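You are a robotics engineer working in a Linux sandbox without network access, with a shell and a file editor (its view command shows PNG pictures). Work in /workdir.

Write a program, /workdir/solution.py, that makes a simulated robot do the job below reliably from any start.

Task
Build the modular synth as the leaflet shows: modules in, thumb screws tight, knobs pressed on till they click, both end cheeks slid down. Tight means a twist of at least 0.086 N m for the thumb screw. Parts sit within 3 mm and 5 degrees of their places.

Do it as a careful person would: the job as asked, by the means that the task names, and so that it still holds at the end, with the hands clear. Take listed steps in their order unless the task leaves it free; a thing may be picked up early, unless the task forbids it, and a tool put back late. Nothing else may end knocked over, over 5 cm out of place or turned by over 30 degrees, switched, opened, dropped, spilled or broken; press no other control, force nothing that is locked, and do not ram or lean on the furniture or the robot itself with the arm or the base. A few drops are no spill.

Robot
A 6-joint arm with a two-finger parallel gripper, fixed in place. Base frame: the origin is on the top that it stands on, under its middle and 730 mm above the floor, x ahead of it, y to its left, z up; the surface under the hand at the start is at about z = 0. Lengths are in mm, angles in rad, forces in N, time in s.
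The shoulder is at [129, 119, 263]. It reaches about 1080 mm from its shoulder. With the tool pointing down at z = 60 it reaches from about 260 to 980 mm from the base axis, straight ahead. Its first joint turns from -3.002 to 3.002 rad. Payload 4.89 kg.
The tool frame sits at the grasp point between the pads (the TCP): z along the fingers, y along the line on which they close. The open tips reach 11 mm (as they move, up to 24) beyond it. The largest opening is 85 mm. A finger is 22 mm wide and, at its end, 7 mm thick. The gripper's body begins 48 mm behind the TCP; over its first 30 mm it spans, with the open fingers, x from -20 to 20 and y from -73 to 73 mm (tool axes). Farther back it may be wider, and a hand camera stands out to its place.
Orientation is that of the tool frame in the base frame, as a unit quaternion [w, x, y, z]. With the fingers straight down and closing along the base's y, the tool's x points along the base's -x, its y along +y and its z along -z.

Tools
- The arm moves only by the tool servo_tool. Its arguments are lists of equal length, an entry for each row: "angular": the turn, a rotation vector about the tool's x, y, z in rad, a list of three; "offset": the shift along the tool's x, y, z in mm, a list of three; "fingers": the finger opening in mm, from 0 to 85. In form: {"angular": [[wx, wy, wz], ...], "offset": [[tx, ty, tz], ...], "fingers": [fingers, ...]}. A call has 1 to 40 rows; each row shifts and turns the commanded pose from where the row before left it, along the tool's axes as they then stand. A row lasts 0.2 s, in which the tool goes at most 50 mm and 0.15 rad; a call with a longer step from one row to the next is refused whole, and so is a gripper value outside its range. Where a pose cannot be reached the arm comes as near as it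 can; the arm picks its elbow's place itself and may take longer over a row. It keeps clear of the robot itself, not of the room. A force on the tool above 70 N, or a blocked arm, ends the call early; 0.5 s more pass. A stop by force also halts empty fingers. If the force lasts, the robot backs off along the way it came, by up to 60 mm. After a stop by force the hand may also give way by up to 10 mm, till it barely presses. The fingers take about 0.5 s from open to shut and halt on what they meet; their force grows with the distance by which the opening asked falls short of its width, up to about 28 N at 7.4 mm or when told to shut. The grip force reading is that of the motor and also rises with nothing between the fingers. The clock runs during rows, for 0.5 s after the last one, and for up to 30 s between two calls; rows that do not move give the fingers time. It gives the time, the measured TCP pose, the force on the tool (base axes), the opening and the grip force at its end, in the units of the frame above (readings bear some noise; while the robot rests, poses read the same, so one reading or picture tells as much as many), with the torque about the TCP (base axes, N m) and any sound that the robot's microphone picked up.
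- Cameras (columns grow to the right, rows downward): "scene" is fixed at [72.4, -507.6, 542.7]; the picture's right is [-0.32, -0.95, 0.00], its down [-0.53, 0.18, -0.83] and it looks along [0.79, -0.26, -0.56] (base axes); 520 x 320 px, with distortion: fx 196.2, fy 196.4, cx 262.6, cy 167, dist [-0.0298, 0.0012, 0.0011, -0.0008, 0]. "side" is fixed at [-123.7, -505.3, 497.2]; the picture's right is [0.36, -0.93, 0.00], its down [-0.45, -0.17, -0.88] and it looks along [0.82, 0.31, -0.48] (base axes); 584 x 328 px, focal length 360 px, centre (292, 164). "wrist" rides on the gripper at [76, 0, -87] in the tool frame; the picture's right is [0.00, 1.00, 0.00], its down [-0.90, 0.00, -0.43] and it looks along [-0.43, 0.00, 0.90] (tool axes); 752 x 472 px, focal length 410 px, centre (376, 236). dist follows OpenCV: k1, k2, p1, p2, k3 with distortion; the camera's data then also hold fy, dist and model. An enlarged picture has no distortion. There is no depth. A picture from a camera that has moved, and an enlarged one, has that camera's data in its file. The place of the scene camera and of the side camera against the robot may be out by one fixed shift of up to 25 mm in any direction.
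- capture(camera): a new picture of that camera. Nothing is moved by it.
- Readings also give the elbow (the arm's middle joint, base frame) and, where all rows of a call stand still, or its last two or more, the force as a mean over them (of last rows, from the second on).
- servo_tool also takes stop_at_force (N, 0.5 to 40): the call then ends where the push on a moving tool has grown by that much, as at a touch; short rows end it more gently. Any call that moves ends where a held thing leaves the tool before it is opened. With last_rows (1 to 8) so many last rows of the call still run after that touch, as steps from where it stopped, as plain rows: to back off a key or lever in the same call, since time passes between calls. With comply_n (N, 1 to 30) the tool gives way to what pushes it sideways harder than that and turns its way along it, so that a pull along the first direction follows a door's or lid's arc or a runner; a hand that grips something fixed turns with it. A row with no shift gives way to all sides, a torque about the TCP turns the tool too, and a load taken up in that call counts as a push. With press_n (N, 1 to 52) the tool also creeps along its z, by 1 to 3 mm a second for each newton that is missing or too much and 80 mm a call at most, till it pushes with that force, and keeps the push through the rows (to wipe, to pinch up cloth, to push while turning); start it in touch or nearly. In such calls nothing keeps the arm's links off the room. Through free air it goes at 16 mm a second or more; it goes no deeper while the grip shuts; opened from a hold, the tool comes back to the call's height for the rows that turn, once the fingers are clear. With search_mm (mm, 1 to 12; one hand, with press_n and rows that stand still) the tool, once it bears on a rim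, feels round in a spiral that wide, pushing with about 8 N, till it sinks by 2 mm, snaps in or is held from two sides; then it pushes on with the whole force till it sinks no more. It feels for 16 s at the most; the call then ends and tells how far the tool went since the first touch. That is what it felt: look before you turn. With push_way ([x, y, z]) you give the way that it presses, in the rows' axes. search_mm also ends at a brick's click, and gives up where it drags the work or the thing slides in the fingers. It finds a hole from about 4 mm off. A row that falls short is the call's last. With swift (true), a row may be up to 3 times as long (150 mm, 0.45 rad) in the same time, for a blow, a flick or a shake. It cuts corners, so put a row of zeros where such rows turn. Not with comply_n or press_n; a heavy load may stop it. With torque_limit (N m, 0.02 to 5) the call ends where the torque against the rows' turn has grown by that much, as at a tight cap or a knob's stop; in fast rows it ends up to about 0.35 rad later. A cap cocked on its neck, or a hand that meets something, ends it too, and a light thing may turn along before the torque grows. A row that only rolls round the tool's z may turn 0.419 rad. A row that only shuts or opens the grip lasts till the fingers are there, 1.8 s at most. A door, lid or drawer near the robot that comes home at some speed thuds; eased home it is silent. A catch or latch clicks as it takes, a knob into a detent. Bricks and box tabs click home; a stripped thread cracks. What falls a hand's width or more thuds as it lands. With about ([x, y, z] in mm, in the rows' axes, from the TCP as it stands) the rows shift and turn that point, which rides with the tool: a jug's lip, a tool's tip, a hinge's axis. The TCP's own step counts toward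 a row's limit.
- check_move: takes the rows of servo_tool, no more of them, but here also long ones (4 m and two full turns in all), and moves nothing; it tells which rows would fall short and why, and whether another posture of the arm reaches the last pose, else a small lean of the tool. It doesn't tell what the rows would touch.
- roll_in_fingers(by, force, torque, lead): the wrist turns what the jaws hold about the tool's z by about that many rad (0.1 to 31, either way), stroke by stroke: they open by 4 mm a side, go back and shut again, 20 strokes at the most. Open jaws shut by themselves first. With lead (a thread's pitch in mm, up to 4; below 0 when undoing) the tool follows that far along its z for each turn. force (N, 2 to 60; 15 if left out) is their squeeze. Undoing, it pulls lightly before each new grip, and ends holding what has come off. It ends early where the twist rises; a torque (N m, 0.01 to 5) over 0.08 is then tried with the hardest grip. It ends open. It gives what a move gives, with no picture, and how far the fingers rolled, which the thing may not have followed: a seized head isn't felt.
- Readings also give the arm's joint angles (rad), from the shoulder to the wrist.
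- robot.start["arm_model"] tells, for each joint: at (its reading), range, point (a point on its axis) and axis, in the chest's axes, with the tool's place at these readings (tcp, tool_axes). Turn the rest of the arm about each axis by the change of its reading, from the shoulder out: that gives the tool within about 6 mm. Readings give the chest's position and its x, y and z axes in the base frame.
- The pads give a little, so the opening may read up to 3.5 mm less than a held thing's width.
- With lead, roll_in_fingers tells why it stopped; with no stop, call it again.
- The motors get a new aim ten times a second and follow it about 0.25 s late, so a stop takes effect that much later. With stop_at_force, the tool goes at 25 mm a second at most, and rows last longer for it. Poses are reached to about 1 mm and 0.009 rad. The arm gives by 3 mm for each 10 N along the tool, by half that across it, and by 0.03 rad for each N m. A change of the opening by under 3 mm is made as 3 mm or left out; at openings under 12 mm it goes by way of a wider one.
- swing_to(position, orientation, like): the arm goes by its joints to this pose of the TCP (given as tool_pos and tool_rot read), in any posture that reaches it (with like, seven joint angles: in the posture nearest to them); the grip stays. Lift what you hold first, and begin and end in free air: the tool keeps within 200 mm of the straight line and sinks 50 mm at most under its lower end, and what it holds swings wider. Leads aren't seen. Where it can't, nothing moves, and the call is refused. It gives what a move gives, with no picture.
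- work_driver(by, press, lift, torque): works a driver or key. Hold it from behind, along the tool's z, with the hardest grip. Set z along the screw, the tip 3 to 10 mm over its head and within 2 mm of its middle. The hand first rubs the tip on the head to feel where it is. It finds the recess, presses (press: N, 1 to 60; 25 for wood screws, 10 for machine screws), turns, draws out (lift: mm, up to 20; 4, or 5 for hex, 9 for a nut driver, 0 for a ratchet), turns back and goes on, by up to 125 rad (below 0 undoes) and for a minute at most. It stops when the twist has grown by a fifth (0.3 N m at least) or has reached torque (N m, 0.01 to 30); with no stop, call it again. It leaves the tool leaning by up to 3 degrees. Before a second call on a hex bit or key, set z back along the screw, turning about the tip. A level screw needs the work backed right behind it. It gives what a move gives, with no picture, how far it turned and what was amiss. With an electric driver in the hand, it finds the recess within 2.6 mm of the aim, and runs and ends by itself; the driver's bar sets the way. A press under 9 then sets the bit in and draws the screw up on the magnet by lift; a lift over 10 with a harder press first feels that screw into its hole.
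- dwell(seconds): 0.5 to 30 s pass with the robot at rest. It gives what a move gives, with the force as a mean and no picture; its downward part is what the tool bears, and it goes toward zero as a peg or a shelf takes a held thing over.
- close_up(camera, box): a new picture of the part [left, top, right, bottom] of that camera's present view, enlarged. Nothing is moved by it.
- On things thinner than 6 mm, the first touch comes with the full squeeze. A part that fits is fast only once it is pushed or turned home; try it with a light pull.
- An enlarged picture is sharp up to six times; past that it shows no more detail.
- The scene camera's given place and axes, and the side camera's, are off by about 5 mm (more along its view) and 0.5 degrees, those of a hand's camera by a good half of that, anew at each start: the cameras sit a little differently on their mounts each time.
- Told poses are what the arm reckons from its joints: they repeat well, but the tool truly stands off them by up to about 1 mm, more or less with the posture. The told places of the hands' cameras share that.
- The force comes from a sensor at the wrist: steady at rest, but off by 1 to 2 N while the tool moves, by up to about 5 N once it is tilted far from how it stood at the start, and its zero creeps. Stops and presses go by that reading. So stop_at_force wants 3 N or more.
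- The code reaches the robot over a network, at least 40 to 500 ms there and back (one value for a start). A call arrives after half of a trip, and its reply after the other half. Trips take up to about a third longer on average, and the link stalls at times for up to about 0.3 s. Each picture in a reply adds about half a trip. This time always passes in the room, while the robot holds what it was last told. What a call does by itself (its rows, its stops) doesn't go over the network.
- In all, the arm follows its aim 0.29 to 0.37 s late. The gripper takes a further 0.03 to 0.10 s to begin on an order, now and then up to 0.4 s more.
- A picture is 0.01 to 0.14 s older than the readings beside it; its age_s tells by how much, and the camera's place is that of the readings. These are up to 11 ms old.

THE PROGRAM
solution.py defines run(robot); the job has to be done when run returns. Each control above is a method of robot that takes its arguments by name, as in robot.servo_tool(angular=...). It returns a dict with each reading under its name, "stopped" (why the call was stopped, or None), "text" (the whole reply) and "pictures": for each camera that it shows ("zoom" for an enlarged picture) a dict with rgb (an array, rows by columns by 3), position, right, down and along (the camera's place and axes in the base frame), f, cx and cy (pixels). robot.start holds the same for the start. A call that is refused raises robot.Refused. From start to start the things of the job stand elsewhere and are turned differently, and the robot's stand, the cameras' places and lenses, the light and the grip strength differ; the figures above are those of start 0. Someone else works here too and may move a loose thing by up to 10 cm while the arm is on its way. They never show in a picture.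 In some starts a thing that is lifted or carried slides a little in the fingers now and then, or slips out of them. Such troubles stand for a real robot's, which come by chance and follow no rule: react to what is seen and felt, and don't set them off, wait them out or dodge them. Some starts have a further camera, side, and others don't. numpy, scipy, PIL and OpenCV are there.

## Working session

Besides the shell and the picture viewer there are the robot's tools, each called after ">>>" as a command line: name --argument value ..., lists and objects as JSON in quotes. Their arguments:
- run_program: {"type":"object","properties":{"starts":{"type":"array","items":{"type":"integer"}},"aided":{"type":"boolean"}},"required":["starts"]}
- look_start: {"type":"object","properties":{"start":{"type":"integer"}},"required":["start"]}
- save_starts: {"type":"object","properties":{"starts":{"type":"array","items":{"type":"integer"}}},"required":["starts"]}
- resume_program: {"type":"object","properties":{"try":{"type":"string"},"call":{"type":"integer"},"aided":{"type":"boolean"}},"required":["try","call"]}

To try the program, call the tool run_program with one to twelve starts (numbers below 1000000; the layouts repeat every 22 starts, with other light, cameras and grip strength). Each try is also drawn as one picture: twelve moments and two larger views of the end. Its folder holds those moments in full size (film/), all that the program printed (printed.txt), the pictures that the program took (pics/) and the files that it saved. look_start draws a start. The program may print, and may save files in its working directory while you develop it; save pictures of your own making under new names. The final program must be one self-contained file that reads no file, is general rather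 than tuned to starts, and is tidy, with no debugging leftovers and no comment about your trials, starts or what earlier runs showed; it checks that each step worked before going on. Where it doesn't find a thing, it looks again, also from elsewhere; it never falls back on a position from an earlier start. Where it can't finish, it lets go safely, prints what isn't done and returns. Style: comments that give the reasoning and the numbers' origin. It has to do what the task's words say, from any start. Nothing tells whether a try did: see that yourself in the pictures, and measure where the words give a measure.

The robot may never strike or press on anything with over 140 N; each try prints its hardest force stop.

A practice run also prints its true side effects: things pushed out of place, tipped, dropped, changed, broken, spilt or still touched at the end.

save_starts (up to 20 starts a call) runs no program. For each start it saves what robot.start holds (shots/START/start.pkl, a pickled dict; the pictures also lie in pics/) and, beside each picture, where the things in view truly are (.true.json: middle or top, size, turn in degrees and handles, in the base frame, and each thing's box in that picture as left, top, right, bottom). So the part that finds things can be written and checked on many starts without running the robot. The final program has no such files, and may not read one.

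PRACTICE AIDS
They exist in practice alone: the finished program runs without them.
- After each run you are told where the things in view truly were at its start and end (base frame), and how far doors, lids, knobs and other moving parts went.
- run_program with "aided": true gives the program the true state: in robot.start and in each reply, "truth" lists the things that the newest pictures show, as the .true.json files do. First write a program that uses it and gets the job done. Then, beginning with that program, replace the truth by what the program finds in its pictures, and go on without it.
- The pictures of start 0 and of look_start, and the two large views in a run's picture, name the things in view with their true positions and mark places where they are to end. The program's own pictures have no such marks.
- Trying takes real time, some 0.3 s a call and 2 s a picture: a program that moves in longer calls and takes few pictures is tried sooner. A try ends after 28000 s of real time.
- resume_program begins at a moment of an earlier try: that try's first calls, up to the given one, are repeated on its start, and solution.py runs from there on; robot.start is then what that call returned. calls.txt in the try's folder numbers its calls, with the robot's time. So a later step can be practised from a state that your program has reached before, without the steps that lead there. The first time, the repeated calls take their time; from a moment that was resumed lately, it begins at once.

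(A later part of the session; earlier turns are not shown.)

```bash
cd /workdir && cat src/50_plan.py src/60_arm.py
```

```text
# ------------------------------------------------------------------------------------------------
# Planning: where the hand can go, and how it can hold a part both where it lies and where it belongs
# ------------------------------------------------------------------------------------------------

# Where each shape can be gripped: the middle of the grip, the axis of closing (None for any way
# across a round thing), the width, how far below that middle the pads may end, and a cost.
GRIPS = {
    MODULE: [((0, 0, 38), X, 12, (7,), 0.0), ((0, 0, 41), Y, 22, (9, 6), 0.8)],
    CHEEK: [((0, y, 49), X, 16, (8,), abs(y) / 60) for y in (-8, 8, -24, 24, -42, 42)],
    SCREW: [((0, 0, 21), None, 16, (7, 4), 0.0), ((0, 0, 12), Z, 24, (7,), 1.0)],
    KNOB: [((0, 0, 10), None, 19, (6, 4), 0.0)],
}

PITCHES = np.array([0, 12, -12, 24, -24, 35, -35, 45, -45, 54, -54]) * DEG

# The robot's own base plate, and the space beside it that no camera has looked into.
STAND = Thing("stand", Shape([box((-200, 165), span(225), (0, 110)), box((-400, 70), (-900, 0), (0, 300))]), np.eye(4))

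# The arm's joint housings are about 115 mm thick; this radius keeps a little room round them.
BALL = 62.0

# Nothing loose is higher than the skiff with its knobs, 75 mm, wherever someone may have put it.
CLEAR_HEIGHT = 90.0

# A pose high over the middle of the table, from which every other one is easy to get to.
HUB = shift((550, -180, 330)) @ downward(-0.4)

# A place for a part: its pose, how far above that the fingers let go, and the turns that do as well.
Place = collections.namedtuple("Place", "frame let_go spins")
Grasp = collections.namedtuple("Grasp", "tool hover lifted opening width held askew")


class World:
    """All that is known to stand on the table, and the questions that a move has to ask of it."""

    def __init__(self, kinematics):
        self.kinematics = kinematics
        self.room = self.skiff = self.strip = None
        self.loose, self.filled = [], []
        # Tool poses that the arm failed to get to, whatever was in the way.
        self.barred = []
        # A module has a little play in its bay, and takes its shafts and its hole along.
        self.offsets = collections.defaultdict(pose)

    @property
    def modules(self):
        return sum(seat.shape is MODULE for seat in self.filled)

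    @property
    def assembly(self):
        return Thing("skiff", skiff_with(self.modules), self.skiff.frame)

    def around_assembly(self):
        return self.loose + [self.seated(seat) for seat in self.filled if seat.shape is not MODULE]

    def seated(self, seat):
        # A screw has to pass both the panel's hole and the rail's.
        offset = between(pose(), self.offsets[seat.host or seat], 0.5 if seat.shape is SCREW else 1)
        return Thing(seat.name, seat.shape, self.skiff.frame @ offset @ seat.frame)

    def place_of(self, seat):
        return Place(self.seated(seat).frame, seat.way[-1][1], np.arange(24) * np.pi / 12 if seat.shape.flanks else [0.0])

    def things(self, but=None):
        known = [self.room and self.room.leaflet, self.skiff, self.strip, *self.loose]
        return [thing for thing in known if thing and thing is not but] + [
            self.seated(seat) for seat in self.filled if seat is not but]

    def arm_balls(self, joints):
        """The middles of balls that stand for the upper arm, the forearm and the wrist's two elbows."""
        tool, elbow, end, across = self.kinematics.chain(joints)
        aside = self.kinematics.sideways * across
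        knee, wrist = end + aside, tool[:3, 3] - self.kinematics.tool * tool[:3, 2]
        return (np.linspace(self.kinematics.shoulder, elbow, 8) + aside,
                np.array([*np.linspace(elbow, end, 8)[2:], end - 25 * across]),
                np.array([end + 60 * across, knee, knee - 25 * unit(wrist - knee), wrist, wrist - 25 * tool[:3, 2]]))

    def spare(self, tool, opening, things, held=None):
        """By how much the arm, the hand and what it holds clear everything, up to 15 mm."""
        joints = self.kinematics.solve(tool)
        if joints is None or any(distance(tool, bad) < 20 and np.linalg.norm(turn_between(tool, bad)) < 0.2 for bad in self.barred):
            return -np.inf
        hand = hand_at(round(opening))
        points, room = apply(tool, hand.points), hand.room
        upper, fore, wrist = self.arm_balls(joints)
        balls = np.vstack([fore, wrist])
        least = min(15.0, spatial.distance.cdist(upper, points).min() - 1.5 * BALL,
                    spatial.distance.cdist(fore, points).min() - BALL, STAND.gap(balls).min() - BALL)
        if held is not None:
            points = np.vstack([points, apply(tool @ held.frame, held.shape.points)])
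            room = np.r_[room, np.full(len(held.shape.points), 1.5)]
        least = min(least, (STAND.gap(points[points[:, 0] < 200]) - 5).min(initial=np.inf))
        if self.room:
            # Only the fingers go so low that they could meet a small thing that was overlooked.
            least = min(least, (points[:, 2] - np.maximum(self.room.height(points), 20 * (room > 4)) - room).min())
        points, room = np.vstack([points, balls]), np.r_[room, np.full(len(balls), BALL)]
        if self.room:
            walls = np.minimum(self.room.far - points[:, 0], points[:, 1] - self.room.side) - 3
            least = min(least, (np.minimum(walls, points[:, 2]) - room).min())
        low = points[:, 2] - room
        for thing in things:
            middle = thing.middle
            near = low < middle[2] + thing.shape.radius + 15
            near[near] = np.linalg.norm(points[near] - middle, axis=1) < thing.shape.radius + room[near] + 15
            if least >= 0 and near.any():
                least = min(least, (thing.gap(points[near]) - room[near]).min())
        return least

    def spare_along(self, poses, opening, things, held=None):
        least = np.inf
        for tool in poses:
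            least = min(least, self.spare(tool, opening, things, held))
            if least < 0:
                break
        return least

    def sweep(self, joints, goal, step):
        """Poses at most step mm apart that take the joints evenly to a goal."""
        target = self.kinematics.solve(goal)
        for count in itertools.count(max(1, int(distance(self.kinematics.chain(joints)[0], goal) / step))):
            poses = [self.kinematics.chain(between)[0] for between in np.linspace(joints, target, count + 1)]
            if all(distance(*pair) < step and np.linalg.norm(turn_between(*pair)) < 0.14 for pair in zip(poses, poses[1:])):
                return poses[1:-1] + [goal]

    def raised(self, tool, opening, held, height):
        """The pose straight above, with all of the hand over a height; drawn in where reach demands."""
        lowest = apply(tool, hand_at(round(opening)).points)[:, 2].min()
        if held is not None:
            lowest = min(lowest, apply(tool @ held.frame, held.shape.points)[:, 2].min())
        for inward in (0, 15, 40, 80, 140):
            above = shift(max(height - lowest, 0) * Z - inward * unit(tool[:3, 3] * (1, 1, 0))) @ tool
            if self.kinematics.solve(above) is not None:
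                return above
        return None

    def route(self, tool, joints, goal, opening, held):
        """Poses that lead up, across and down to a goal without touching anything."""
        things = self.things()
        if self.kinematics.solve(goal) is None:
            raise Blocked("a pose is out of reach")
        for height, by_way_of in itertools.product((CLEAR_HEIGHT, 170, 280), ([], [HUB])):
            ends = [self.raised(end, opening, held, height) for end in (tool, goal)]
            if ends[0] is None or ends[1] is None:
                continue
            across, at = [], self.kinematics.solve(ends[0]) if distance(tool, ends[0]) > 1 else joints
            for stop in [*by_way_of, ends[1]]:
                across, at = across + self.sweep(at, stop, 45), self.kinematics.solve(stop)
            up, down = straight(tool, ends[0], 30), straight(ends[1], goal, 22)
            halves = [between(*pair, 0.5) for pair in zip(across, across[1:])]
            if (self.spare_along(across[1:-1] + halves, opening, things, held) >= 4
                    and self.spare_along(up[:-1] + down[:-1], opening, things, held) >= 0):
                return up + across + down
        raise Blocked("there is no free way for the arm")

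    def views(self, thing, away):
        """Free poses from which the camera sees a thing, clear above the fingertips, with their worth."""
        things, outward = self.things(), np.arctan2(thing.middle[1], thing.middle[0])
        others = [other for other in things if distance(other.frame, thing.frame) > 0.1]
        for aside, pitch in itertools.product(np.arange(-2.5, 2.6, 0.5), (0.05, -0.3, -0.6)):
            tool = aimed_at(thing.middle, outward + aside, pitch, away)
            if self.spare(tool, 85, things) >= 10:
                eye = apply(tool, CAMERA_AT)
                seen = in_sight(eye, thing.outline(eye)[0], thing, others).mean()
                yield tool, unit(thing.middle - eye), seen - 0.03 * abs(aside) + 0.05 * pitch

    def ways_to(self, place, held, width, things, enough=np.inf):
        """Tool poses that set a held thing in a place, with their spare room, the best first."""
        found = []
        for spin in place.spins:
            tool = shift(place.let_go * Z) @ place.frame @ turn(spin * Z) @ inverse(held.frame)
            if tool[2, 2] > -0.55:
                continue
            above = [shift(rise * Z) @ tool for rise in (0, 12, 35, 80)]
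            spare = min(self.spare(tool, width, things), self.spare_along(above, width + LET_GO, things))
            if spare >= 0:
                # A wrist near the middle of its range leaves room to correct the aim.
                found.append((min(spare, 4) - 0.4 * abs(self.kinematics.solve(tool)[5]), tool))
                if len(found) >= enough:
                    break
        return [tool for _, tool in sorted(found, key=lambda pair: -pair[0])]

    def grasps(self, part, askew):
        """The grasps that reach a part and lift it without touching anything else, the best first."""
        others, waiting = self.things(but=part), []
        for cost, tool, width, held in sorted(grips_on(part, askew), key=lambda grip: grip[0]):
            while waiting and waiting[0][0] <= cost:
                yield heapq.heappop(waiting)[2]
            if self.spare(tool, width + 6, others) < 0 or self.spare(tool, width, others) < 0:
                continue
            extra = next((extra for extra in (16, 10, 6) if self.spare(tool, width + extra, others + [part]) >= 0), None)
            if extra is None:
                continue
            back = -tool[:3, 2]
            hover = next((shift(85 * way) @ tool for way in (unit(back + Z), back, Z) if self.spare_along(
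                [shift(far * way) @ tool for far in (8, 20, 35, 55, 85)], width + extra, others + [part]) >= 0), None)
            lifted = next((shift(UNSEAT * Z + 70 * way) @ tool for way in (Z, unit(back + Z), back) if self.spare_along(
                [shift(UNSEAT * Z + far * way) @ tool for far in (0, 15, 35, 70)], width, others, held) >= 0), None)
            if hover is not None and lifted is not None:
                cost += 0.02 * (16 - extra) + 0.1 * abs(self.kinematics.solve(tool)[5])
                heapq.heappush(waiting, (cost, id(tool), Grasp(tool, hover, lifted, width + extra, width, held, askew)))
        yield from (grasp for _, _, grasp in sorted(waiting))

    def direct_grasp(self, part, place):
        things = self.things(but=part)
        return next((grasp for grasp in itertools.islice(self.grasps(part, False), 40)
                     if self.ways_to(place, grasp.held, grasp.width, things, enough=1)), None)

    def any_grasps(self, part):
        return itertools.chain(self.grasps(part, False), self.grasps(part, True))

    @contextlib.contextmanager
    def without(self, part):
        loose, self.loose = self.loose, [thing for thing in self.loose if thing is not part]
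        yield
        self.loose = loose

    def blockers(self, part):
        """The loose parts nearby without which the hand could get at a part."""
        found = []
        for other in self.loose:
            if other is not part and other.name != "clutter" and other.gap(part.middle[None])[0] < 170:
                with self.without(other):
                    found += [other] * (next(self.any_grasps(part), None) is not None)
        return found

    def free_spots(self, but):
        """Bare places on the table with the most room round them, where the arm works easily."""
        points = level(5, 10).reshape(-1, 3)
        # Wood farther than this from the side wall may be the floor: the table is 800 mm deep.
        bare = self.room.bare.copy()
        bare[MAP_Y > self.room.side + 780] = False
        for thing in self.room.explained:
            bare |= thing.gap(level(thing.middle[2]).reshape(-1, 3)).reshape(bare.shape) < 15
        room = np.minimum(CELL * ndimage.distance_transform_edt(bare)[::10, ::10].ravel(), 130)
        for thing in self.things(but):
            room = np.minimum(room, thing.gap(points))
        worth = room - 0.15 * np.abs(np.hypot(points[:, 0], points[:, 1]) - 620) + 0.1 * points[:, 1]
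        spots = []
        for index in np.argsort(-worth)[:300]:
            if all(np.linalg.norm(points[index, :2] - spot[:2]) > 70 for spot in spots):
                spots.append(np.r_[points[index, :2], room[index]])
        return spots[:4]

    def stopovers(self, part, place):
        """Places on the table from which a part can be taken straight to its own place."""
        rest = shift(8 * Z) @ LYING @ shift(-12 * Z) if part.shape is SCREW else np.eye(4)
        turns = [0.0] if part.shape is KNOB else np.array([0, 1, -1, 2, -2, 3, -3, 4]) * np.pi / 4
        spins = np.arange(12) * np.pi / 6 if part.shape.flanks else [0.0]
        for (x, y, room), yaw in itertools.product(self.free_spots(part), turns):
            frame = flat(x, y, np.pi + np.arctan2(y, x) + yaw) @ rest
            with self.without(part):
                good = room > part.shape.radius + 5 and self.direct_grasp(part.at(frame), place)
            if good:
                yield Place(frame, 1.0, spins)

    def last_resorts(self, part):
        """Places on the table for a part that is to be set down just as it hangs in the hand."""
        lowest = apply(part.frame, part.shape.points)[:, 2].min()
        for (x, y, _), yaw in itertools.product(self.free_spots(None), np.array([0, 1, -1, 2]) * np.pi / 2):
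            yield Place(flat(x, y, yaw) @ shift(-np.r_[part.middle[:2], lowest]) @ part.frame, 1.0, [0.0])

    def relay(self, part, place):
        """A grasp and a stopover by way of which a part can get to its place, or None."""
        grasps, things = list(itertools.islice(self.any_grasps(part), 12)), self.things(but=part)
        for stopover in self.stopovers(part, place) if grasps else ():
            for grasp in grasps:
                if self.ways_to(stopover, grasp.held, grasp.width, things, enough=1):
                    return grasp, stopover
        return None


CAMERA_AT = np.array([76.3, 0.0, -87.0])
# The line of sight through row 170 of the wrist picture, in tool axes; the fingertips stay below row 290.
CLEAR_SIGHT = np.array([-np.sin(0.285), 0.0, np.cos(0.285)])
# A screw stands 10 mm deep in the strip, so every lift begins straight up.
UNSEAT = 13.0
# The fingers let go by opening this much more than the part's width.
LET_GO = 8.0


def aimed_at(point, yaw, pitch, away):
    """The tool pose from which the camera sees a point from so far away, clear of the fingers."""
    return shift(point) @ downward(yaw, pitch) @ shift(-CAMERA_AT - away * CLEAR_SIGHT)


def between(first, second, share):
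    moved = first @ turn(share * turn_between(first, second))
    moved[:3, 3] += share * (second[:3, 3] - first[:3, 3])
    return moved


def straight(first, second, step):
    """Poses along a straight line, without the first one; none if the two are the same."""
    rows = max(distance(first, second) / step, np.linalg.norm(turn_between(first, second)) / 0.12)
    count = int(np.ceil(rows - 1e-6))
    return [between(first, second, (index + 1) / count) for index in range(count)]


def grips_on(part, askew):
    """Every way to close the fingers on a resting part: (cost, tool pose, width, the part in the tool).

    Where room or reach runs out, a grip may be askew. The part then swings round to the pads, or
    at least is held well enough to be set down in a better place.
    """
    axes, is_round = part.frame[:3, :3], bool(part.shape.flanks)
    upright = abs(axes[2, 2]) > 0.9
    swivels = (0,) if is_round and upright else (0, 15, -15, 30, -30) if is_round else (0, 10, -10, 20, -20)
    slants = list(itertools.product(swivels, (0, 7, -7, 14, -14)))[1:] if askew else [(0, 0)]
    for middle, axis, width, depths, cost in GRIPS[part.shape]:
        middle = apply(part.frame, middle)
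        if axis is None and upright:
            yaws = np.arange(24) * np.pi / 12
        else:
            across = np.cross(axes[:, 2], Z) if axis is None else axes @ axis
            if abs(across[2]) > 0.3:
                continue
            yaws = np.arctan2(across[1], across[0]) + np.array([-0.5, 0.5]) * np.pi
        for yaw, pitch, depth in itertools.product(yaws, PITCHES, depths[:1] if askew else depths):
            # The pad's lowest corner ends depth under the grip's middle, and at the middle's height
            # the pad reaches equally far ahead of it and behind it.
            slope, ahead = abs(pitch) + 1e-6, heading(yaw) * (1 if pitch <= 0 else -1)
            behind = depth * np.tan(slope)
            centring = (min(depth / np.tan(slope), 2 * PAD_HALF / np.cos(slope) - behind) - behind) / 2
            tips = middle + (PAD_HALF * np.cos(slope) - centring) * ahead + (PAD_HALF * np.sin(slope) - depth) * Z
            square = shift(tips) @ downward(yaw, pitch) @ shift(-tip_depth(width) * Z)
            held = part.at(inverse(square) @ part.frame)
            # A lying screw is best taken at a slant, with the camera on top: a quarter turn then stands
            # it up with the hand slanting the other way, and the camera sees it from the side.
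            price = cost + 0.1 * (depths[0] - depth) + 0.2 * max(-pitch, 0) + abs(pitch - 0.9 * (part.shape is SCREW and not upright))
            # The camera sees both ends of a cheek only if its middle is a little to the camera's side.
            price += 0.3 * (part.shape is CHEEK and held.middle[0] < 0)
            for swivel, roll in slants:
                # The lower finger has to stay off the table.
                rise = (width / 2 + 11) * np.sin(abs(roll) * DEG) * (1 if is_round else 0.5)
                tool = twisted(square, middle, np.r_[rise * Z, roll * DEG * heading(yaw)])
                tool = twisted(tool, middle, np.r_[0, 0, 0, swivel * DEG * Z])
                yield price + (abs(swivel) + 3 * abs(roll)) / 15, tool, width, held


# ------------------------------------------------------------------------------------------------
# The arm: moves, the gripper and the wrist camera
# ------------------------------------------------------------------------------------------------

class Arm:
    def __init__(self, robot):
        self.robot, self.reading, self.lens = robot, robot.start, Lens()
        # Rows count from the commanded pose, which the arm only follows in steps of 1 mm. Keeping
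        # track of it stops those steps from adding up.
        self.aimed, self.opening = self.tool, min(self.width, 85.0)
        # What the fingers hold, as a thing in the tool frame, and how wide it was when they closed.
        self.held, self.held_width = None, 0.0
        self.heard = []
        first = Picture(robot.start["pictures"]["wrist"], self.lens, self.tool, self.width)
        self.camera_in_tool, self.optics = inverse(self.tool) @ first.told, (first.size, first.focal)

    @property
    def tool(self):
        w, x, y, z = self.reading["tool_rot"]
        return pose(Rotation.from_quat([x, y, z, w]).as_matrix(), self.reading["tool_pos"])

    @property
    def joints(self):
        return np.delete(self.reading["joint angles"], 2)

    @property
    def width(self):
        return self.reading["gripper_width"]

    @property
    def carried(self):
        return self.held.at(self.tool @ self.held.frame)

    def call(self, name, aimed=None, **arguments):
        try:
            self.reading = getattr(self.robot, name)(**arguments)
        except self.robot.Refused as refusal:
            raise Trouble(f"{name} was refused: {refusal}") from refusal
        arrived = aimed is not None and not self.reading["stopped"] and "out of reach" not in self.reading["text"]
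        self.aimed = aimed if arrived else self.tool
        self.heard += [row for row in self.reading["text"].splitlines() if row.startswith("heard")]
        if self.held is not None and self.width < self.held_width - 4:
            name, self.held = self.held.name, None
            raise Lost(f"the {name} left the fingers")
        return self.reading["stopped"]

    def follow(self, poses, touch=None):
        """Go through the poses. With touch, stop where the push grows by that many N and say if it did."""
        poses = [self.aimed, *poses]
        for first in range(0, len(poses) - 1, 40):
            pairs = list(zip(poses[first:first + 40], poses[first + 1:]))
            stopped = self.call(
                "servo_tool", pairs[-1][1], angular=[turn_between(*pair).tolist() for pair in pairs],
                offset=[(inverse(here) @ there)[:3, 3].tolist() for here, there in pairs],
                fingers=[float(self.opening)] * len(pairs), **({"stop_at_force": touch} if touch else {}))
            if stopped and touch:
                return True
            if stopped:
                raise Blocked(f"a move was stopped: {stopped}")
        if distance(self.tool, poses[-1]) > 12:
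            self.aimed = self.tool
            raise Blocked("a move fell short")
        return False

    def along(self, *goals, step=20.0, touch=None):
        """Go in straight lines through the goals, by step mm a row."""
        legs = zip([self.aimed, *goals], goals)
        return self.follow([row for leg in legs for row in straight(*leg, step)] + [goals[-1]], touch)

    def rise(self, height, step=20.0):
        self.along(shift(height * Z) @ self.aimed, step=step)

    def set_fingers(self, opening):
        self.opening = opening
        self.follow([self.aimed] * 3)

    def picture(self, *things, margin=10.0):
        """A new wrist picture: the whole view, or enlarged so that things and a margin round them fill it."""
        if things:
            size, focal = self.optics
            into = inverse(self.tool @ self.camera_in_tool @ self.lens.error)
            local = np.vstack([apply(into @ thing.frame, thing.shape.points) for thing in things])
            depth = np.maximum(local[:, 2:], 30)
            low, high = (np.clip(pick(size / 2 + focal * (local[:, :2] + side * margin) / depth, axis=0), 0, size)
                         for pick, side in ((np.min, -1), (np.max, 1)))
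            # Enlarging shows more detail up to six times.
            half = size / 2 * max(((high - low) / size).max(), 1 / 5.5)
            middle = np.clip((low + high) / 2, half, size - half)
            corners = np.rint(np.r_[middle - half, middle + half]).astype(int).tolist()
            data = self.robot.close_up(camera="wrist", box=corners)["pictures"]["zoom"]
        else:
            data = self.robot.capture(camera="wrist")["pictures"]["wrist"]
        return Picture(data, self.lens, self.tool, self.width, self.held and self.carried)
```

```bash
cd /workdir && sed -n 1,260p src/70_job.py
```

```text
# ------------------------------------------------------------------------------------------------
# The job
# ------------------------------------------------------------------------------------------------

class Seat:
    """Where a part ends, in the skiff's frame.

    host is the seat of the module that the part goes into, if any. way lists the points (outward, up)
    by which it goes there: at the first it is about to meet what it fits into, and at the last the
    fingers let go.
    """

    def __init__(self, label, name, shape, frame, host, way):
        self.label, self.name, self.shape, self.frame, self.host, self.way = label, name, shape, frame, host, way


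def list_seats():
    """The leaflet's steps in their order."""
    panel = RAIL_TOP + PANEL_THICK
    # A module's can has to pass between the rails, beside pins that end 59 mm up.
    modules = [Seat(f"{name} module", name, MODULE, flat(x, 0, 0, MODULE_SEATED), None, [(0, 59 - MODULE_SEATED), (0, 0)])
               for name, x in zip(MODULES, BAYS)]
    # A tight screw's collar lies on the panel. It stands by itself once its tip is 2 mm into the rail.
    screws = [Seat(f"thumb screw of the {module.name}", "screw", SCREW, flat(x, HOLE_Y, 0, panel - 10), module, [(0, 10), (0, 5.5)])
              for module, x in zip(modules, BAYS)]
    # A knob clicks home just above the nut, 11.5 mm down the shaft.
    knobs = [Seat(f"{row} {name}", name, KNOB, flat(x, y, 0, panel + 3.5), module, [(0, 11.5), (0, 4)])
             for name, module, x in zip(KNOBS, modules, BAYS) for row, y in (("rear", SHAFT_Y), ("front", -SHAFT_Y))]
    # A cheek keeps off the rails' ends until the dovetail's tapered top is in its slot, and ends on the
    # floor plate. The inner finger cannot follow it below the panels.
    cheeks = [Seat(f"{end} cheek", "cheek", CHEEK, flat(side * (RAIL_END + CHEEK_HALF + 0.3), 0, yaw, FLOOR_TOP), None,
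                   [(1.5, panel - FLOOR_TOP), (1.5, 40), (0, 35), (0, 9)])
              for end, side, yaw in (("left", -1, np.pi), ("right", 1, 0))]
    return modules + screws + knobs + cheeks


# Camera places (x, y, z, yaw, pitch) for an overview: two rows along the table, above the leaflet's
# top, and two views across it.
STATIONS = ((250, -130, 480, 0, 0.2), (430, -130, 480, 0, 0.2), (610, -130, 480, 0, 0.2), (790, -100, 410, 0, -0.1),
            (830, -200, 400, -1.3, 0), (750, -400, 410, 0, -0.1), (600, -400, 480, 0, 0.2), (420, -400, 480, 0, 0.2),
            (240, -400, 480, 0, 0.2), (400, -130, 480, -1.8, 0.1))
# Each new overview is shifted and turned (x, y, yaw), so that it sees what was hidden before.
DETOURS = ((0, 0, 0), (-50, 50, -0.3), (25, -25, -0.5), (-20, 20, 0.25))
# Views (yaw, pitch, distance) that differ enough to tell the camera's error from the skiff's place.
SKIFF_VIEWS = ((-2.2, 0.1, 280), (-0.9, -0.45, 300), (-0.2, 0.45, 400), (0.9, 0, 240), (2.2, 0.1, 280))

# Where a part lands beside its hole, the aim is shifted by each of these in turn (mm, in the seat's axes).
PROBES = ((0, 0), (0, 0), (1, 0), (-1, 0), (0, 1), (0, -1), (1.3, 1.3), (-1.3, -1.3), (1.3, -1.3), (-1.3, 1.3))

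# A screw's tip feels for the panel this far along the rail from its hole.
BESIDE = 7.0

# Mishaps come singly, so a step that has failed this often will not work.
ATTEMPTS = 8

# The wrist's force reading is off by up to 2 N while it moves, so a touch is twice that.
TOUCH = 4.0
# The task asks for 0.086 N m; the wrist's reading of it wavers by about 0.02.
TIGHT, PITCH = 0.11, 0.7


class Builder:
    def __init__(self, robot):
        self.arm, self.world = Arm(robot), World(Kinematics(robot.start))
        self.seats, self.finished = list_seats(), []
        self.surveys = 0

    # ---- moving and looking ----

    def travel(self, goal, opening=None):
        arm = self.arm
        if opening is not None and arm.held is None:
            arm.opening = opening
        width = arm.held_width if arm.held else max(arm.width, arm.opening)
        # The still row lets the arm, which lags by a third of a second, come to rest before a picture.
        try:
            arm.follow(self.world.route(arm.aimed, arm.joints, goal, width, arm.held) + [goal])
        except Blocked:
            self.world.barred.append(goal)
            raise

    def pictures_from(self, poses, *things):
        """Pictures from those of the poses that the arm can get to."""
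        pictures = []
        for tool in poses:
            if self.world.spare(tool, 85, self.world.things(), self.arm.held) >= 10:
                self.travel(tool, 85.0)
                pictures.append(self.arm.picture(*things, margin=25))
        if len(pictures) < 3:
            raise Trouble("there are too few places to look from")
        return pictures

    def look_at(self, thing, liking=lambda sight: 0.0, nearest=250):
        """An enlarged picture of a thing from the free place that shows it best."""
        for away in nearest * np.array([1, 1.3, 1.7]):
            views = list(self.world.views(thing, away))
            if views:
                self.travel(max(views, key=lambda view: view[2] + liking(view[1]))[0], 85.0)
                return self.arm.picture(thing, margin=14)
        raise Trouble(f"there is no place to look at the {thing.name} from")

    # ---- finding ----

    def survey(self):
        """Find the room, the skiff and all loose parts anew."""
        arm, world = self.arm, self.world
        x, y, aside = DETOURS[self.surveys % len(DETOURS)]
        self.surveys += 1
        if world.room is None:
            arm.rise(max(380 - arm.tool[2, 3], 0), 40)
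        pictures = self.pictures_from(shift(np.add(place, (x, y, 0))) @ downward(yaw + aside, pitch) @ shift(-CAMERA_AT)
                                      for *place, yaw, pitch in STATIONS)
        if world.skiff is None:
            # Most of the middle of the work space is bare table.
            middle = level(0, 5)[40:85, 25:85]
            arm.lens.table = np.nanmedian([picture.sample(middle, picture.tints) for picture in pictures], axis=(0, 1, 2))
        if world.skiff is None or support(world.assembly, pictures, world.around_assembly()) < SURE:
            self.locate_skiff(pictures)
        survey = Survey(pictures)
        room = Room(survey)
        fixed = [world.skiff, *map(world.seated, world.filled)]
        for thing in fixed:
            survey.strike(thing)
        wanted = [seat.name for seat in self.seats if seat not in world.filled]
        if arm.held:
            wanted.remove(arm.held.name)
        world.strip, world.loose = find_parts(survey, wanted, [room.leaflet, *fixed])
        room.note_clutter(survey)
        world.room = room

    def locate_skiff(self, overview):
        """Find the skiff and which way round it stands, and on first sight calibrate the camera on it."""
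        arm, world = self.arm, self.world
        survey = Survey(overview)
        room, shape = Room(survey), skiff_with(world.modules)
        worth, skiff = find_skiff(survey, shape)
        if worth < FAINT:
            raise Lost("the skiff was not found")
        survey.strike(skiff)
        room.note_clutter(survey)
        first = world.skiff is None
        world.room, world.skiff, world.strip, world.loose = room, Thing("skiff", SKIFF, skiff.frame), None, []
        top = apply(skiff.frame, RAIL_TOP * Z)
        outward = np.arctan2(top[1], top[0] - 60) - 0.25
        pictures = self.pictures_from((aimed_at(top, outward + yaw, pitch, away) for yaw, pitch, away in SKIFF_VIEWS), skiff)
        ends = [fit_resting(end, pictures, [], reach=12) for end in (skiff, turned_round(skiff))]
        if first:
            ends = [calibrate(arm.lens, ends[0], pictures, [])]
            ends.append(turned_round(ends[0]))
        skiff = max(ends, key=lambda end: lead_over(end, turned_round(end), pictures, []) if world.modules else hole_depth(end, pictures))
        if first:
            skiff = calibrate(arm.lens, skiff, pictures, [])
        if support(skiff, pictures, []) < SURE:
            world.skiff = None if first else world.skiff
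            raise Lost("what looked like the skiff is something else")
        world.skiff = world.skiff.at(skiff.frame)

    def inspect(self, part):
        """Look closely at a loose part: is it there, is it what it seemed, and which way round is it?"""
        world, name = self.world, part.name
        others = world.things(but=part)
        if part.shape is CHEEK:
            # The slot shows in a slanting view of a broad face, and the other face is plain.
            pictures = [self.look_at(part, lambda sight: min(side * sight @ part.frame[:3, 0], 0.6)) for side in (-1, 1)]
        else:
            pictures = [self.look_at(part)]
        if part.shape.flanks:
            # A round thing may have rolled a little.
            bulk = apply(part.frame, (part.shape.high[2] - 6) * Z)
            worth, seen = max((find_small(name, x, y, world.strip, pictures, others)
                               for x, y, _ in (bulk, colour_middle(name, bulk, pictures[0]))), key=lambda pair: pair[0])
        else:
            worth, seen = either_end(part, pictures, others)
        if worth < SURE:
            part.name = "clutter"
            return False
        part.name, part.shape, part.frame = seen.name, seen.shape, seen.frame
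        return seen.name == name

    def candidates(self, name):
        """Each loose part that a close look bears out as the one wanted, the likeliest first."""
        for part in list(self.world.loose):
            if part.name == name and self.inspect(part):
                yield part

    # ---- picking up and putting down ----

    def fetch(self, seat):
        """End up holding a part for the seat, in a grasp that can put it there."""
        place = self.world.place_of(seat)
        # At worst another part is moved out of the way, and this one is set down twice.
        for _ in range(4):
            blocked = []
            for part in self.candidates(seat.name):
                grasp = self.world.direct_grasp(part, place)
                if grasp:
                    return self.take(part, grasp)
                if self.bring_nearer(part):
                    break
                blocked.append(part)
            else:
                if not any(self.inspect(other) and self.bring_nearer(other) for part in blocked for other in self.world.blockers(part)):
                    break
        raise Lost(f"no {seat.name} was found that the hand can get at")

    def bring_nearer(self, part):
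        """Move a part to a free place from which it can be taken to its seat. False if there is no way."""
        seat = next((seat for seat in self.seats if seat.name == part.name and seat not in self.world.filled), None)
        plan = seat and self.world.relay(part, self.world.place_of(seat))
        if plan:
            self.take(part, plan[0])
            self.put_down([plan[1]])
        return bool(plan)

    def take(self, part, grasp):
        arm, world = self.arm, self.world
        self.travel(grasp.hover, grasp.opening)
        pictures, others = [arm.picture(part)], world.things(but=part)
        seen = fit_resting(part, pictures, others, reach=4)
        if merit(seen, pictures, others) < FAINT:
            raise Lost(f"the {part.name} is no longer where it was")
        correction = seen.frame @ inverse(part.frame)
        tool, part.frame = correction @ grasp.tool, seen.frame
        if arm.along(between(correction @ grasp.hover, tool, 0.5), tool, step=5, touch=TOUCH) and distance(arm.tool, tool) > 2.5:
            arm.along(grasp.hover)
            raise Lost(f"the hand met something on its way to the {part.name}")
        arm.set_fingers(0.0)
        if abs(arm.width - grasp.width) > (9 if grasp.askew else 2.5):
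            width = arm.width
            arm.set_fingers(grasp.opening)
            arm.along(grasp.hover)
            raise Lost(f"the fingers closed to {width:.0f} mm on the {part.name}, not to {grasp.width:.0f}")
        world.loose.remove(part)
        arm.held, arm.held_width = grasp.held, min(arm.width, grasp.width)
        arm.along(shift(UNSEAT * Z) @ tool, correction @ grasp.lifted, step=12)

    def measure_held(self, picture):
        arm = self.arm
        worth, seen = fit_held(arm.carried, picture.of_carried(), apply(arm.tool, (tip_depth(arm.held_width) - 6) * Z))
        if worth < SURE:
            raise Trouble(f"the {seen.name} does not sit in the fingers as it should")
        arm.held = seen.at(inverse(arm.tool) @ seen.frame)

    def let_go(self):
        arm = self.arm
        part, arm.held = arm.carried, None
        arm.set_fingers(arm.held_width + LET_GO)
        arm.rise(70, 12)
        return part

    def put_down(self, places):
        """Set what is held on the table, in the first of the places that the hand can get to."""
        arm, world = self.arm, self.world
        for place in places:
            for tool in world.ways_to(place, arm.held, arm.held_width, world.things())[:1]:
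                self.travel(shift(30 * Z) @ tool)
                arm.along(shift(-4 * Z) @ tool, step=2, touch=TOUCH)
                part = self.let_go()
```

```bash
cd /workdir && sed -n 260,490p src/70_job.py; cat dev_tail.py
```

```text
                part = self.let_go()
                world.loose.insert(0, part.at(shift((place.frame[2, 3] - part.frame[2, 3]) * Z) @ part.frame))
                return
        raise Trouble(f"there is no place to put the {arm.held.name} down")

    # ---- building ----

    def measure_skiff(self, seat):
        """From one picture, refit what the hand holds, the skiff, and the module that a seat belongs to."""
        arm, world = self.arm, self.world
        pictures = [arm.picture(world.seated(seat.host or seat), *[arm.carried] if arm.held else [], margin=15)]
        if arm.held:
            self.measure_held(pictures[0])
        others = world.around_assembly()
        seen = fit(world.assembly, pictures, others, [[4, 0, 0, 0, 0, 0], [0, 4, 0, 0, 0, 0], [0, 0, 0, 0, 0, 0.02]],
                   world.seated(seat).middle, reach=4)
        if support(seen, pictures, others) < SURE:
            raise Lost("the skiff is no longer where it was")
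        world.skiff = world.skiff.at(seen.frame)
        if seat.host:
            module = fit_resting(world.seated(seat.host), pictures, world.things(but=seat.host), reach=1.5)
            world.offsets[seat.host] = inverse(world.skiff.frame) @ module.frame @ inverse(seat.host.frame)

    def measure_hole(self, seat):
        """Refit the skiff while the screw's tip rests on the panel beside its hole.

        The camera sees a held screw at a flat slant, at which height and distance cannot be told apart.
        With the tip and the hole in one plane, a picture gives the step between them all the same.
        """
        arm, world = self.arm, self.world
        picture = arm.picture(arm.carried, margin=12)
        self.measure_held(picture)
        module, tip = world.seated(seat.host), arm.carried.frame[:3, 3]
        sight, above = tip - picture.eye, apply(inverse(module.frame), tip)[2] - PANEL_TOP
        if abs(above) > 2.5:
            raise Trouble(f"the screw's tip met something {above:.0f} mm above the panel")
        guess = module.at(shift(above * sight / sight[2]) @ module.frame)
        seen = fit(guess, [picture], world.things(but=seat.host), [[2, 0, 0, 0, 0, 0], [0, 2, 0, 0, 0, 0]], reach=2)
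        support(seen, [picture], [])
        world.skiff = world.skiff.at(shift(seen.middle - module.middle) @ world.skiff.frame)

    def aim(self, seat, near):
        """The tool pose, close to a given one, at which the held part would be fully home."""
        arm, frame = self.arm, self.world.seated(seat).frame
        if seat.shape.flanks:
            frame = frame @ turn(yaw_of(inverse(frame) @ near @ arm.held.frame) * Z)
        return frame @ inverse(arm.held.frame)

    def insert(self, seat):
        """Bring the held part into its seat and let go."""
        arm, world = self.arm, self.world
        ways = world.ways_to(world.place_of(seat), arm.held, arm.held_width, world.things())
        if not ways:
            raise Trouble(f"the {seat.name} cannot be put in as it is held")
        home = ways[0]

        def at(outward, up, miss=(0, 0)):
            return shift(world.seated(seat).frame[:3, :3] @ (outward + miss[0], miss[1], up)) @ home

        (outward, meets), (_, last) = seat.way[0], seat.way[-1]
        home = self.aim(seat, home)
        self.travel(at(outward, meets + 40))
        self.measure_skiff(seat)
        for miss in PROBES:
            home = self.aim(seat, home)
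            if seat.shape is SCREW:
                arm.along(at(BESIDE, meets + 5), step=10, touch=2 * TOUCH)
                if not arm.along(at(BESIDE, meets - 4), step=1.5, touch=TOUCH):
                    raise Trouble("the screw's tip does not find the panel")
                self.measure_hole(seat)
            else:
                arm.along(at(outward, meets + 5), step=10, touch=2 * TOUCH)
                self.measure_skiff(seat)
            home = self.aim(seat, home)
            # A part that ends on something is sent 2 mm farther, so that the touch tells when it is there.
            stops = [at(*point, miss) for point in [(outward, meets + 3), *seat.way[:-1], (0, last or -2)]]
            arm.along(*[shift(3 * Z) @ arm.aimed] * (seat.shape is SCREW), stops[0], step=4)
            arm.along(*stops[1:], step=1.5, touch=(1.5 if seat.shape is SCREW else 2.5) * TOUCH)
            self.measure_held(arm.picture(arm.carried))
            short = (inverse(world.seated(seat).frame) @ arm.carried.frame)[2, 3] - last
            if short < 2.5:
                self.let_go()
                world.filled.append(seat)
                return
            arm.rise(meets + 5 - last - short, 4)
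        raise Trouble(f"the {seat.label} does not go in")

    def measure_seated(self, seat):
        """How far above its seat a part is. Raises Lost if it is not there."""
        world = self.world
        part, others = world.seated(seat), world.things(but=seat)
        pictures = [self.look_at(part, lambda sight: min(np.hypot(*sight[:2]), 0.7))]
        rise = seat.way[-1][1] / 2
        seen = fit(part.at(shift(rise * Z) @ part.frame), pictures, others,
                   [[0, 0, rise + 3, 0, 0, 0], [0.5, 0, 0, 0, 0, 0], [0, 0.5, 0, 0, 0, 0]], reach=rise + 3)
        if merit(seen, pictures, others) < FAINT:
            world.filled.remove(seat)
            raise Lost(f"the {seat.label} is not in its place")
        return seen.frame[2, 3] - part.frame[2, 3]

    def hand_over(self, point, opening, rise, yaws):
        """Bring the fingertips, pointing down, to rise mm above a point. Returns their pose at the point."""
        world = self.world
        poses = [shift(point) @ downward(yaw, pitch) @ shift(-tip_depth(opening) * Z) for pitch in (0, -0.15, -0.3) for yaw in yaws]
        things = world.things()
        free = [tool for tool in poses if world.spare_along([shift(up * Z) @ tool for up in (3, 15, rise)], opening, things) >= 0]
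        if not free:
            raise Trouble("the hand cannot get at the skiff from above")
        tool = min(free, key=lambda tool: abs(world.kinematics.solve(tool)[5]) + 100 * (1 + tool[2, 2]))
        self.travel(shift(rise * Z) @ tool, opening)
        return tool

    def tighten(self, seat, height):
        """Turn a screw by its head until the twist has risen to TIGHT."""
        arm, world = self.arm, self.world
        # The tips stay 4 mm above the panel when the screw is down.
        grip = apply(world.seated(seat).frame, (0, 0, 14.5 + height))
        tool = self.hand_over(grip, 28.0, 45, yaw_of(world.skiff.frame) + np.arange(8) * np.pi / 4)
        before = world.seated(seat).frame
        self.measure_skiff(seat)
        tool = shift(world.seated(seat).frame[:3, 3] - before[:3, 3]) @ tool
        if arm.along(shift(20 * Z) @ tool, tool, step=4, touch=TOUCH):
            raise Trouble(f"the hand met something on its way to the {seat.label}")
        stopped = None
        for _ in range(6):
            stopped = stopped or arm.call("roll_in_fingers", by=25, force=15, torque=TIGHT, lead=PITCH)
        arm.opening = arm.width
        arm.rise(60, 15)
        if "torque asked" not in (stopped or ""):
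            raise Trouble(f"the {seat.label} did not come tight: {stopped}")

    def press(self, seat, height, force):
        """Push a part down with the closed fingertips."""
        arm, world = self.arm, self.world
        top = apply(world.seated(seat).frame, (0, 0, seat.shape.high[2]))
        tool = self.hand_over(top + max(height, 0) * Z, 0.0, 30, yaw_of(world.skiff.frame) + np.arange(4) * np.pi / 2)
        arm.along(shift(4 * Z) @ tool, step=8, touch=TOUCH)
        # The arm gives by 0.3 mm for each newton.
        arm.along(shift(-(max(height, 0) + 0.3 * force + 4) * Z) @ tool, step=1.5, touch=force)
        arm.along(shift(40 * Z) @ tool, step=15)

    def finish(self, seat, sounds):
        """Do what a part needs after it is let go, and check that it is home."""
        arm = self.arm
        height = self.measure_seated(seat)
        for force in (22, 28, 34):
            if seat.shape is SCREW:
                self.tighten(seat, height)
            elif seat.shape is KNOB or height > 1.5:
                self.press(seat, height, force)
            else:
                return
            height = self.measure_seated(seat)
            if height < 1.5 and (seat.shape is not KNOB or any("snap" in sound for sound in arm.heard[sounds:])):
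                return
        raise Trouble(f"the {seat.label} is not home: it stands {height:.1f} mm high")

    def withdraw(self):
        """Back off upward from wherever a step broke off. No plan is needed for the way just come."""
        arm = self.arm
        with contextlib.suppress(Trouble):
            arm.along(shift(np.clip(200 - arm.tool[2, 3], 0, 70) * Z) @ arm.aimed, step=5, touch=3 * TOUCH)

    def unburden(self, seat):
        """Set down what is held, if possible so that it can be taken straight to its seat again."""
        part, world = self.arm.carried, self.world
        self.put_down(itertools.chain(world.stopovers(part, world.place_of(seat)), world.last_resorts(part)))

    def build(self, seat):
        """One step of the leaflet. After a mishap, everything is looked for anew."""
        arm, world, sounds, trouble = self.arm, self.world, len(self.arm.heard), None
        for _ in range(ATTEMPTS):
            try:
                if trouble or world.skiff is None:
                    self.survey()
                # A fresh grasp is the cure for a part that sits badly in the fingers.
                if arm.held and not isinstance(trouble, Lost):
                    self.unburden(seat)
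                if seat not in world.filled:
                    if arm.held is None:
                        self.fetch(seat)
                    sounds = len(arm.heard)
                    self.insert(seat)
                self.finish(seat, sounds)
                self.finished.append(seat)
                return
            except Trouble as latest:
                trouble = latest
                print(f"{seat.label}: {trouble}")
                self.withdraw()
        raise Trouble(f"giving up on the {seat.label}")

    def review(self):
        """Look over the whole synth, and name each seat whose part does not show in it."""
        world = self.world
        across = world.skiff.frame[:3, 1]
        pictures = [self.look_at(world.assembly, lambda sight: min(side * sight @ across, 0.3), 330) for side in (-1, 1)]
        for seat in self.seats:
            part, others = world.seated(seat), world.things(but=seat)
            if max(support(fit_resting(part, [picture], others, 2), [picture], others) for picture in pictures) < SURE:
                yield seat

    def work(self):
        for seat in self.seats:
            self.build(seat)
        for seat in self.review():
            self.finished.remove(seat)
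            self.build(seat)

    def leave(self):
        """End with empty hands, clear of the work."""
        if self.arm.held:
            self.put_down(self.world.last_resorts(self.arm.carried))
        self.travel(HUB, 85.0)


def run(robot):
    builder = Builder(robot)
    for stage in (builder.work, builder.leave):
        try:
            stage()
        except Trouble as trouble:
            print(trouble)
    left = [seat.label for seat in builder.seats if seat not in builder.finished]
    print("Not done: " + ", ".join(left) if left else "The synth is built.")


# ======================= DEV HARNESS (not in the final program) =======================
import pickle, io, base64, time, traceback, zlib
np.set_printoptions(precision=1, suppress=True, linewidth=200)
_SH = dict(SKIFF=SKIFF, MODULE=MODULE, CHEEK=CHEEK, SCREW=SCREW, KNOB=KNOB, STRIP=STRIP, LEAFLET=LEAFLET, **{f'sk{i}': skiff_with(i) for i in range(5)})
_D = dict(calls=0, pics=0, depth=0, t=0., events=[], truth=None, b=None)
_F = open('log.txt', 'w')
def _log(*a): print(f"{_D['calls']:4d} p{_D['pics']:<3d} {_D['t']:6.0f} " + ' ' * _D['depth'], *a, file=_F, flush=True)
def _enc(o):
    b = _D['b']
    if isinstance(o, Thing): return ('T', o.name, next((k for k, v in _SH.items() if v is o.shape), None), o.frame)
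    if isinstance(o, Seat): return ('S', b.seats.index(o))
    if isinstance(o, Picture): return ('P', o.index, o.tool, o.opening_, [_enc(t) for t in o.blinds[1:]])
    if isinstance(o, (list, tuple)): return [_enc(x) for x in o]
    return o
def _dec(o, b):
    if isinstance(o, tuple) and o[0] == 'T': return Thing(o[1], _SH.get(o[2], SKIFF), o[3])
    if isinstance(o, tuple) and o[0] == 'S': return b.seats[o[1]]
    if isinstance(o, list): return [_dec(x, b) for x in o]
    return o
def _snap(b):
    w = b.world
    return dict(lens=dict(b.arm.lens.__dict__), held=_enc(b.arm.held), held_width=b.arm.held_width, opening=b.arm.opening, surveys=b.surveys, finished=_enc(b.finished), cam=b.arm.camera_in_tool, focal=b.arm.optics,
                room=w.room and {k: _enc(v) for k, v in w.room.__dict__.items()}, offsets=[(_enc(k), v) for k, v in w.offsets.items()], kin=dict(w.kinematics.__dict__),
                world={k: _enc(getattr(w, k)) for k in ('skiff', 'strip', 'loose', 'filled')})
def _restore(b, s):
    w = b.world; b.arm.lens.__dict__.update(s['lens']); b.arm.held = _dec(s['held'], b); b.arm.held_width = s['held_width']; b.arm.opening = s['opening']; b.surveys = s['surveys']; b.finished = _dec(s['finished'], b)
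    b.arm.camera_in_tool = s['cam']; b.arm.optics = s['focal']; w.kinematics.__dict__.update(s['kin'])
    if s['room']: w.room = Room.__new__(Room); w.room.__dict__.update({k: _dec(v, b) for k, v in s['room'].items()})
    for k, v in s['offsets']: w.offsets[_dec(k, b)] = v
    for k, v in s['world'].items(): setattr(w, k, _dec(v, b))
def _say(o):
    if isinstance(o, Thing):
        f = o.frame; return f"<{o.name} {o.middle} yaw {yaw_of(f) / DEG:.1f} z{np.round(f[:3, 2], 2).tolist()}>" if abs(f[2, 2]) < .9999 else f"<{o.name} {o.middle} yaw {yaw_of(f) / DEG:.1f}>"
    if isinstance(o, Seat): return o.label
    if isinstance(o, Grasp): return f"grasp(tilt {np.arccos(min(1, -o.tool[2, 2])) / DEG:.0f} w{o.width} o{o.opening} askew {o.askew})"
    if isinstance(o, (float, np.floating)): return f"{o:.2f}"
    if isinstance(o, (bool, int, str)) or o is None: return str(o)
    return '.'
_TR = {}; _REAL = collections.Counter()
def _odd(T):
    for t in T or []:
        k = (t['name'], tuple(np.round(np.array(t['centre']) / 6)))
        tl = t.get('tilt') or 0
        if k not in _TR and (8 < tl if 'screw' not in t['name'] else 8 < tl < 80 or tl > 100): _log('ODD', t['name'], t['centre'], t['yaw'], tl)
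        _TR[k] = 1
class _Proxy:
    def __init__(s, r): s._r = r; s.start = r.start; s.Refused = r.Refused
    def __getattr__(s, n):
        def f(**k):
            w0 = time.time(); r = getattr(s._r, n)(**k); _REAL[n] += time.time() - w0; _D['calls'] += 1; _D['t'] = r.get('t', _D['t'])
            if r.get('pictures'): _D['pics'] += 1; _D['truth'] = r.get('truth'); _odd(r.get('truth'))
            else:
                extra = [l for l in r['text'].splitlines() if l.startswith(('heard', 'fingers rolled', 'out of reach'))]
                _log(f"~{n[:5]} n{len(k.get('fingers', []))} f{k.get('stop_at_force', '')} -> {r['tool_pos']} w{r['gripper_width']} F{r['force']}", (r['stopped'] or '')[:70], *extra)
            return r
        return f
_pinit = Picture.__init__
def _pi(s, data, lens, tool, opening, *a): _pinit(s, data, lens, tool, opening, *a); s.index = _D['pics']; s.opening_ = opening
Picture.__init__ = _pi
def _wrap(cls, name):
    f = getattr(cls, name)
    def g(s, *a, **k):
        if name in ('build', 'insert', 'finish', 'take') and _D['b']:
            open(f"state_{_D['calls']:04d}_{name}.pkl", 'wb').write(zlib.compress(pickle.dumps(_snap(_D['b'])))) if name == 'build' else None
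        _log(name, *map(_say, a)); _D['depth'] += 1; t0 = time.process_time()
        try:
            r = f(s, *a, **k)
            if name == 'survey':
                _log('lens', s.arm.lens.error[:3, 3], 'skiff', _say(s.world.skiff), 'far', s.world.room.far, 'leaflet', s.world.room.leaflet.frame[:2, 3]); _log('loose', ' '.join(f"{p.name}{np.round(p.middle[:2]).astype(int).tolist()}" for p in s.world.loose))
            if name == 'measure_held': _log('held', s.arm.held.frame[:3, 3], np.round(s.arm.held.frame[:3, 2], 3).tolist(), _say(s.arm.carried), _true(s.arm.carried))
            if name in ('measure_skiff', 'measure_hole'): _log('skiff', _say(s.world.skiff), 'seat', _say(s.world.seated(a[0])))
            if name == 'inspect': _log('->', r, _say(a[0]), _true(a[0]))
            if name == 'measure_seated': _log('->', _say(r), _true(s.world.seated(a[0])))
            return r
        except Trouble as e:
            if not hasattr(e, 'seen'): e.seen = 1; _log('!!!', type(e).__name__, e)
            raise
        finally: _D['depth'] -= 1
    setattr(cls, name, g)
def _true(th):
    T = [t for t in _D['truth'] or [] if th.name in t['name']]
    if not T: return ''
    t = min(T, key=lambda t: np.linalg.norm(np.array(t['centre']) - th.middle)); return f"TRUE {t['centre']} yaw {t['yaw']} tilt {t.get('tilt')}"
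for _n in _WRAP:
    if hasattr(Builder, _n): _wrap(Builder, _n)
def _spy(name):
    f = globals()[name]
    def g(thing, pictures, others):
        r = f(thing, pictures, others); who = traceback.extract_stack(limit=2)[0].name
        if hasattr(Builder, who) and 1:
            _log(f"{name} {r:.2f} in {who}"); _D['events'].append((who, name, r, _enc(thing), _enc(pictures), _enc(others), dict(pictures[0].lens.__dict__)))
        return r
    globals()[name] = g
_spy('support'); _spy('merit')
_bo = best_of
def best_of(guesses, pictures, others, *a, **k):
    r = _bo(guesses, pictures, others, *a, **k)
    if len(pictures) < 4: _log(f"best_of {r[0]:.2f} {r[1].name}"); _D['events'].append(('inspect', 'merit', r[0], _enc(r[1]), _enc(pictures), _enc(others), dict(pictures[0].lens.__dict__)))
    return r
_fh = fit_held
def fit_held(thing, picture, pads):
    r = _fh(thing, picture, pads); _log(f"fit_held {r[0]:.2f} moved {distance(r[1].frame, thing.frame):.1f} {np.linalg.norm(turn_between(r[1].frame, thing.frame)) / DEG:.1f}deg"); _D['events'].append(('held', 'support', r[0], _enc(r[1]), _enc([picture]), [], dict(picture.lens.__dict__))); return r
_lo = lead_over
def lead_over(*a):
    r = _lo(*a); _log(f"lead {r:.1f}"); return r
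_binit = Builder.__init__
def _bi(s, robot):
    if _STATE:
        st = pickle.loads(zlib.decompress(base64.b64decode(_STATE))); robot.start = dict(robot.start, **pickle.loads(base64.b64decode(_START)))
    _binit(s, robot); _D['b'] = s
    if _STATE: _restore(s, st)
    if _ONLY: s.seats[:] = s.seats[:_ONLY]
Builder.__init__ = _bi
_build = Builder.build
def _b2(s, seat, *a):
    if _STATE and seat in s.finished and not _D.get('begun'): return
    _D['begun'] = 1
    return _build(s, seat, *a)
Builder.build = _b2
_run = run
def run(robot):
    t0 = time.time()
    try: _run(_Proxy(robot))
    except Exception: _log(traceback.format_exc()); print(traceback.format_exc()[-900:])
    finally:
        pickle.dump(_D['events'], open('events.pkl', 'wb')); print(f"calls {_D['calls']} pics {_D['pics']} t {_D['t']:.0f} real {time.time() - t0:.0f} cpu {time.process_time():.0f} from {time.strftime('%H:%M', time.gmtime(t0))}"); _log({k: round(v) for k, v in _REAL.items()})
```

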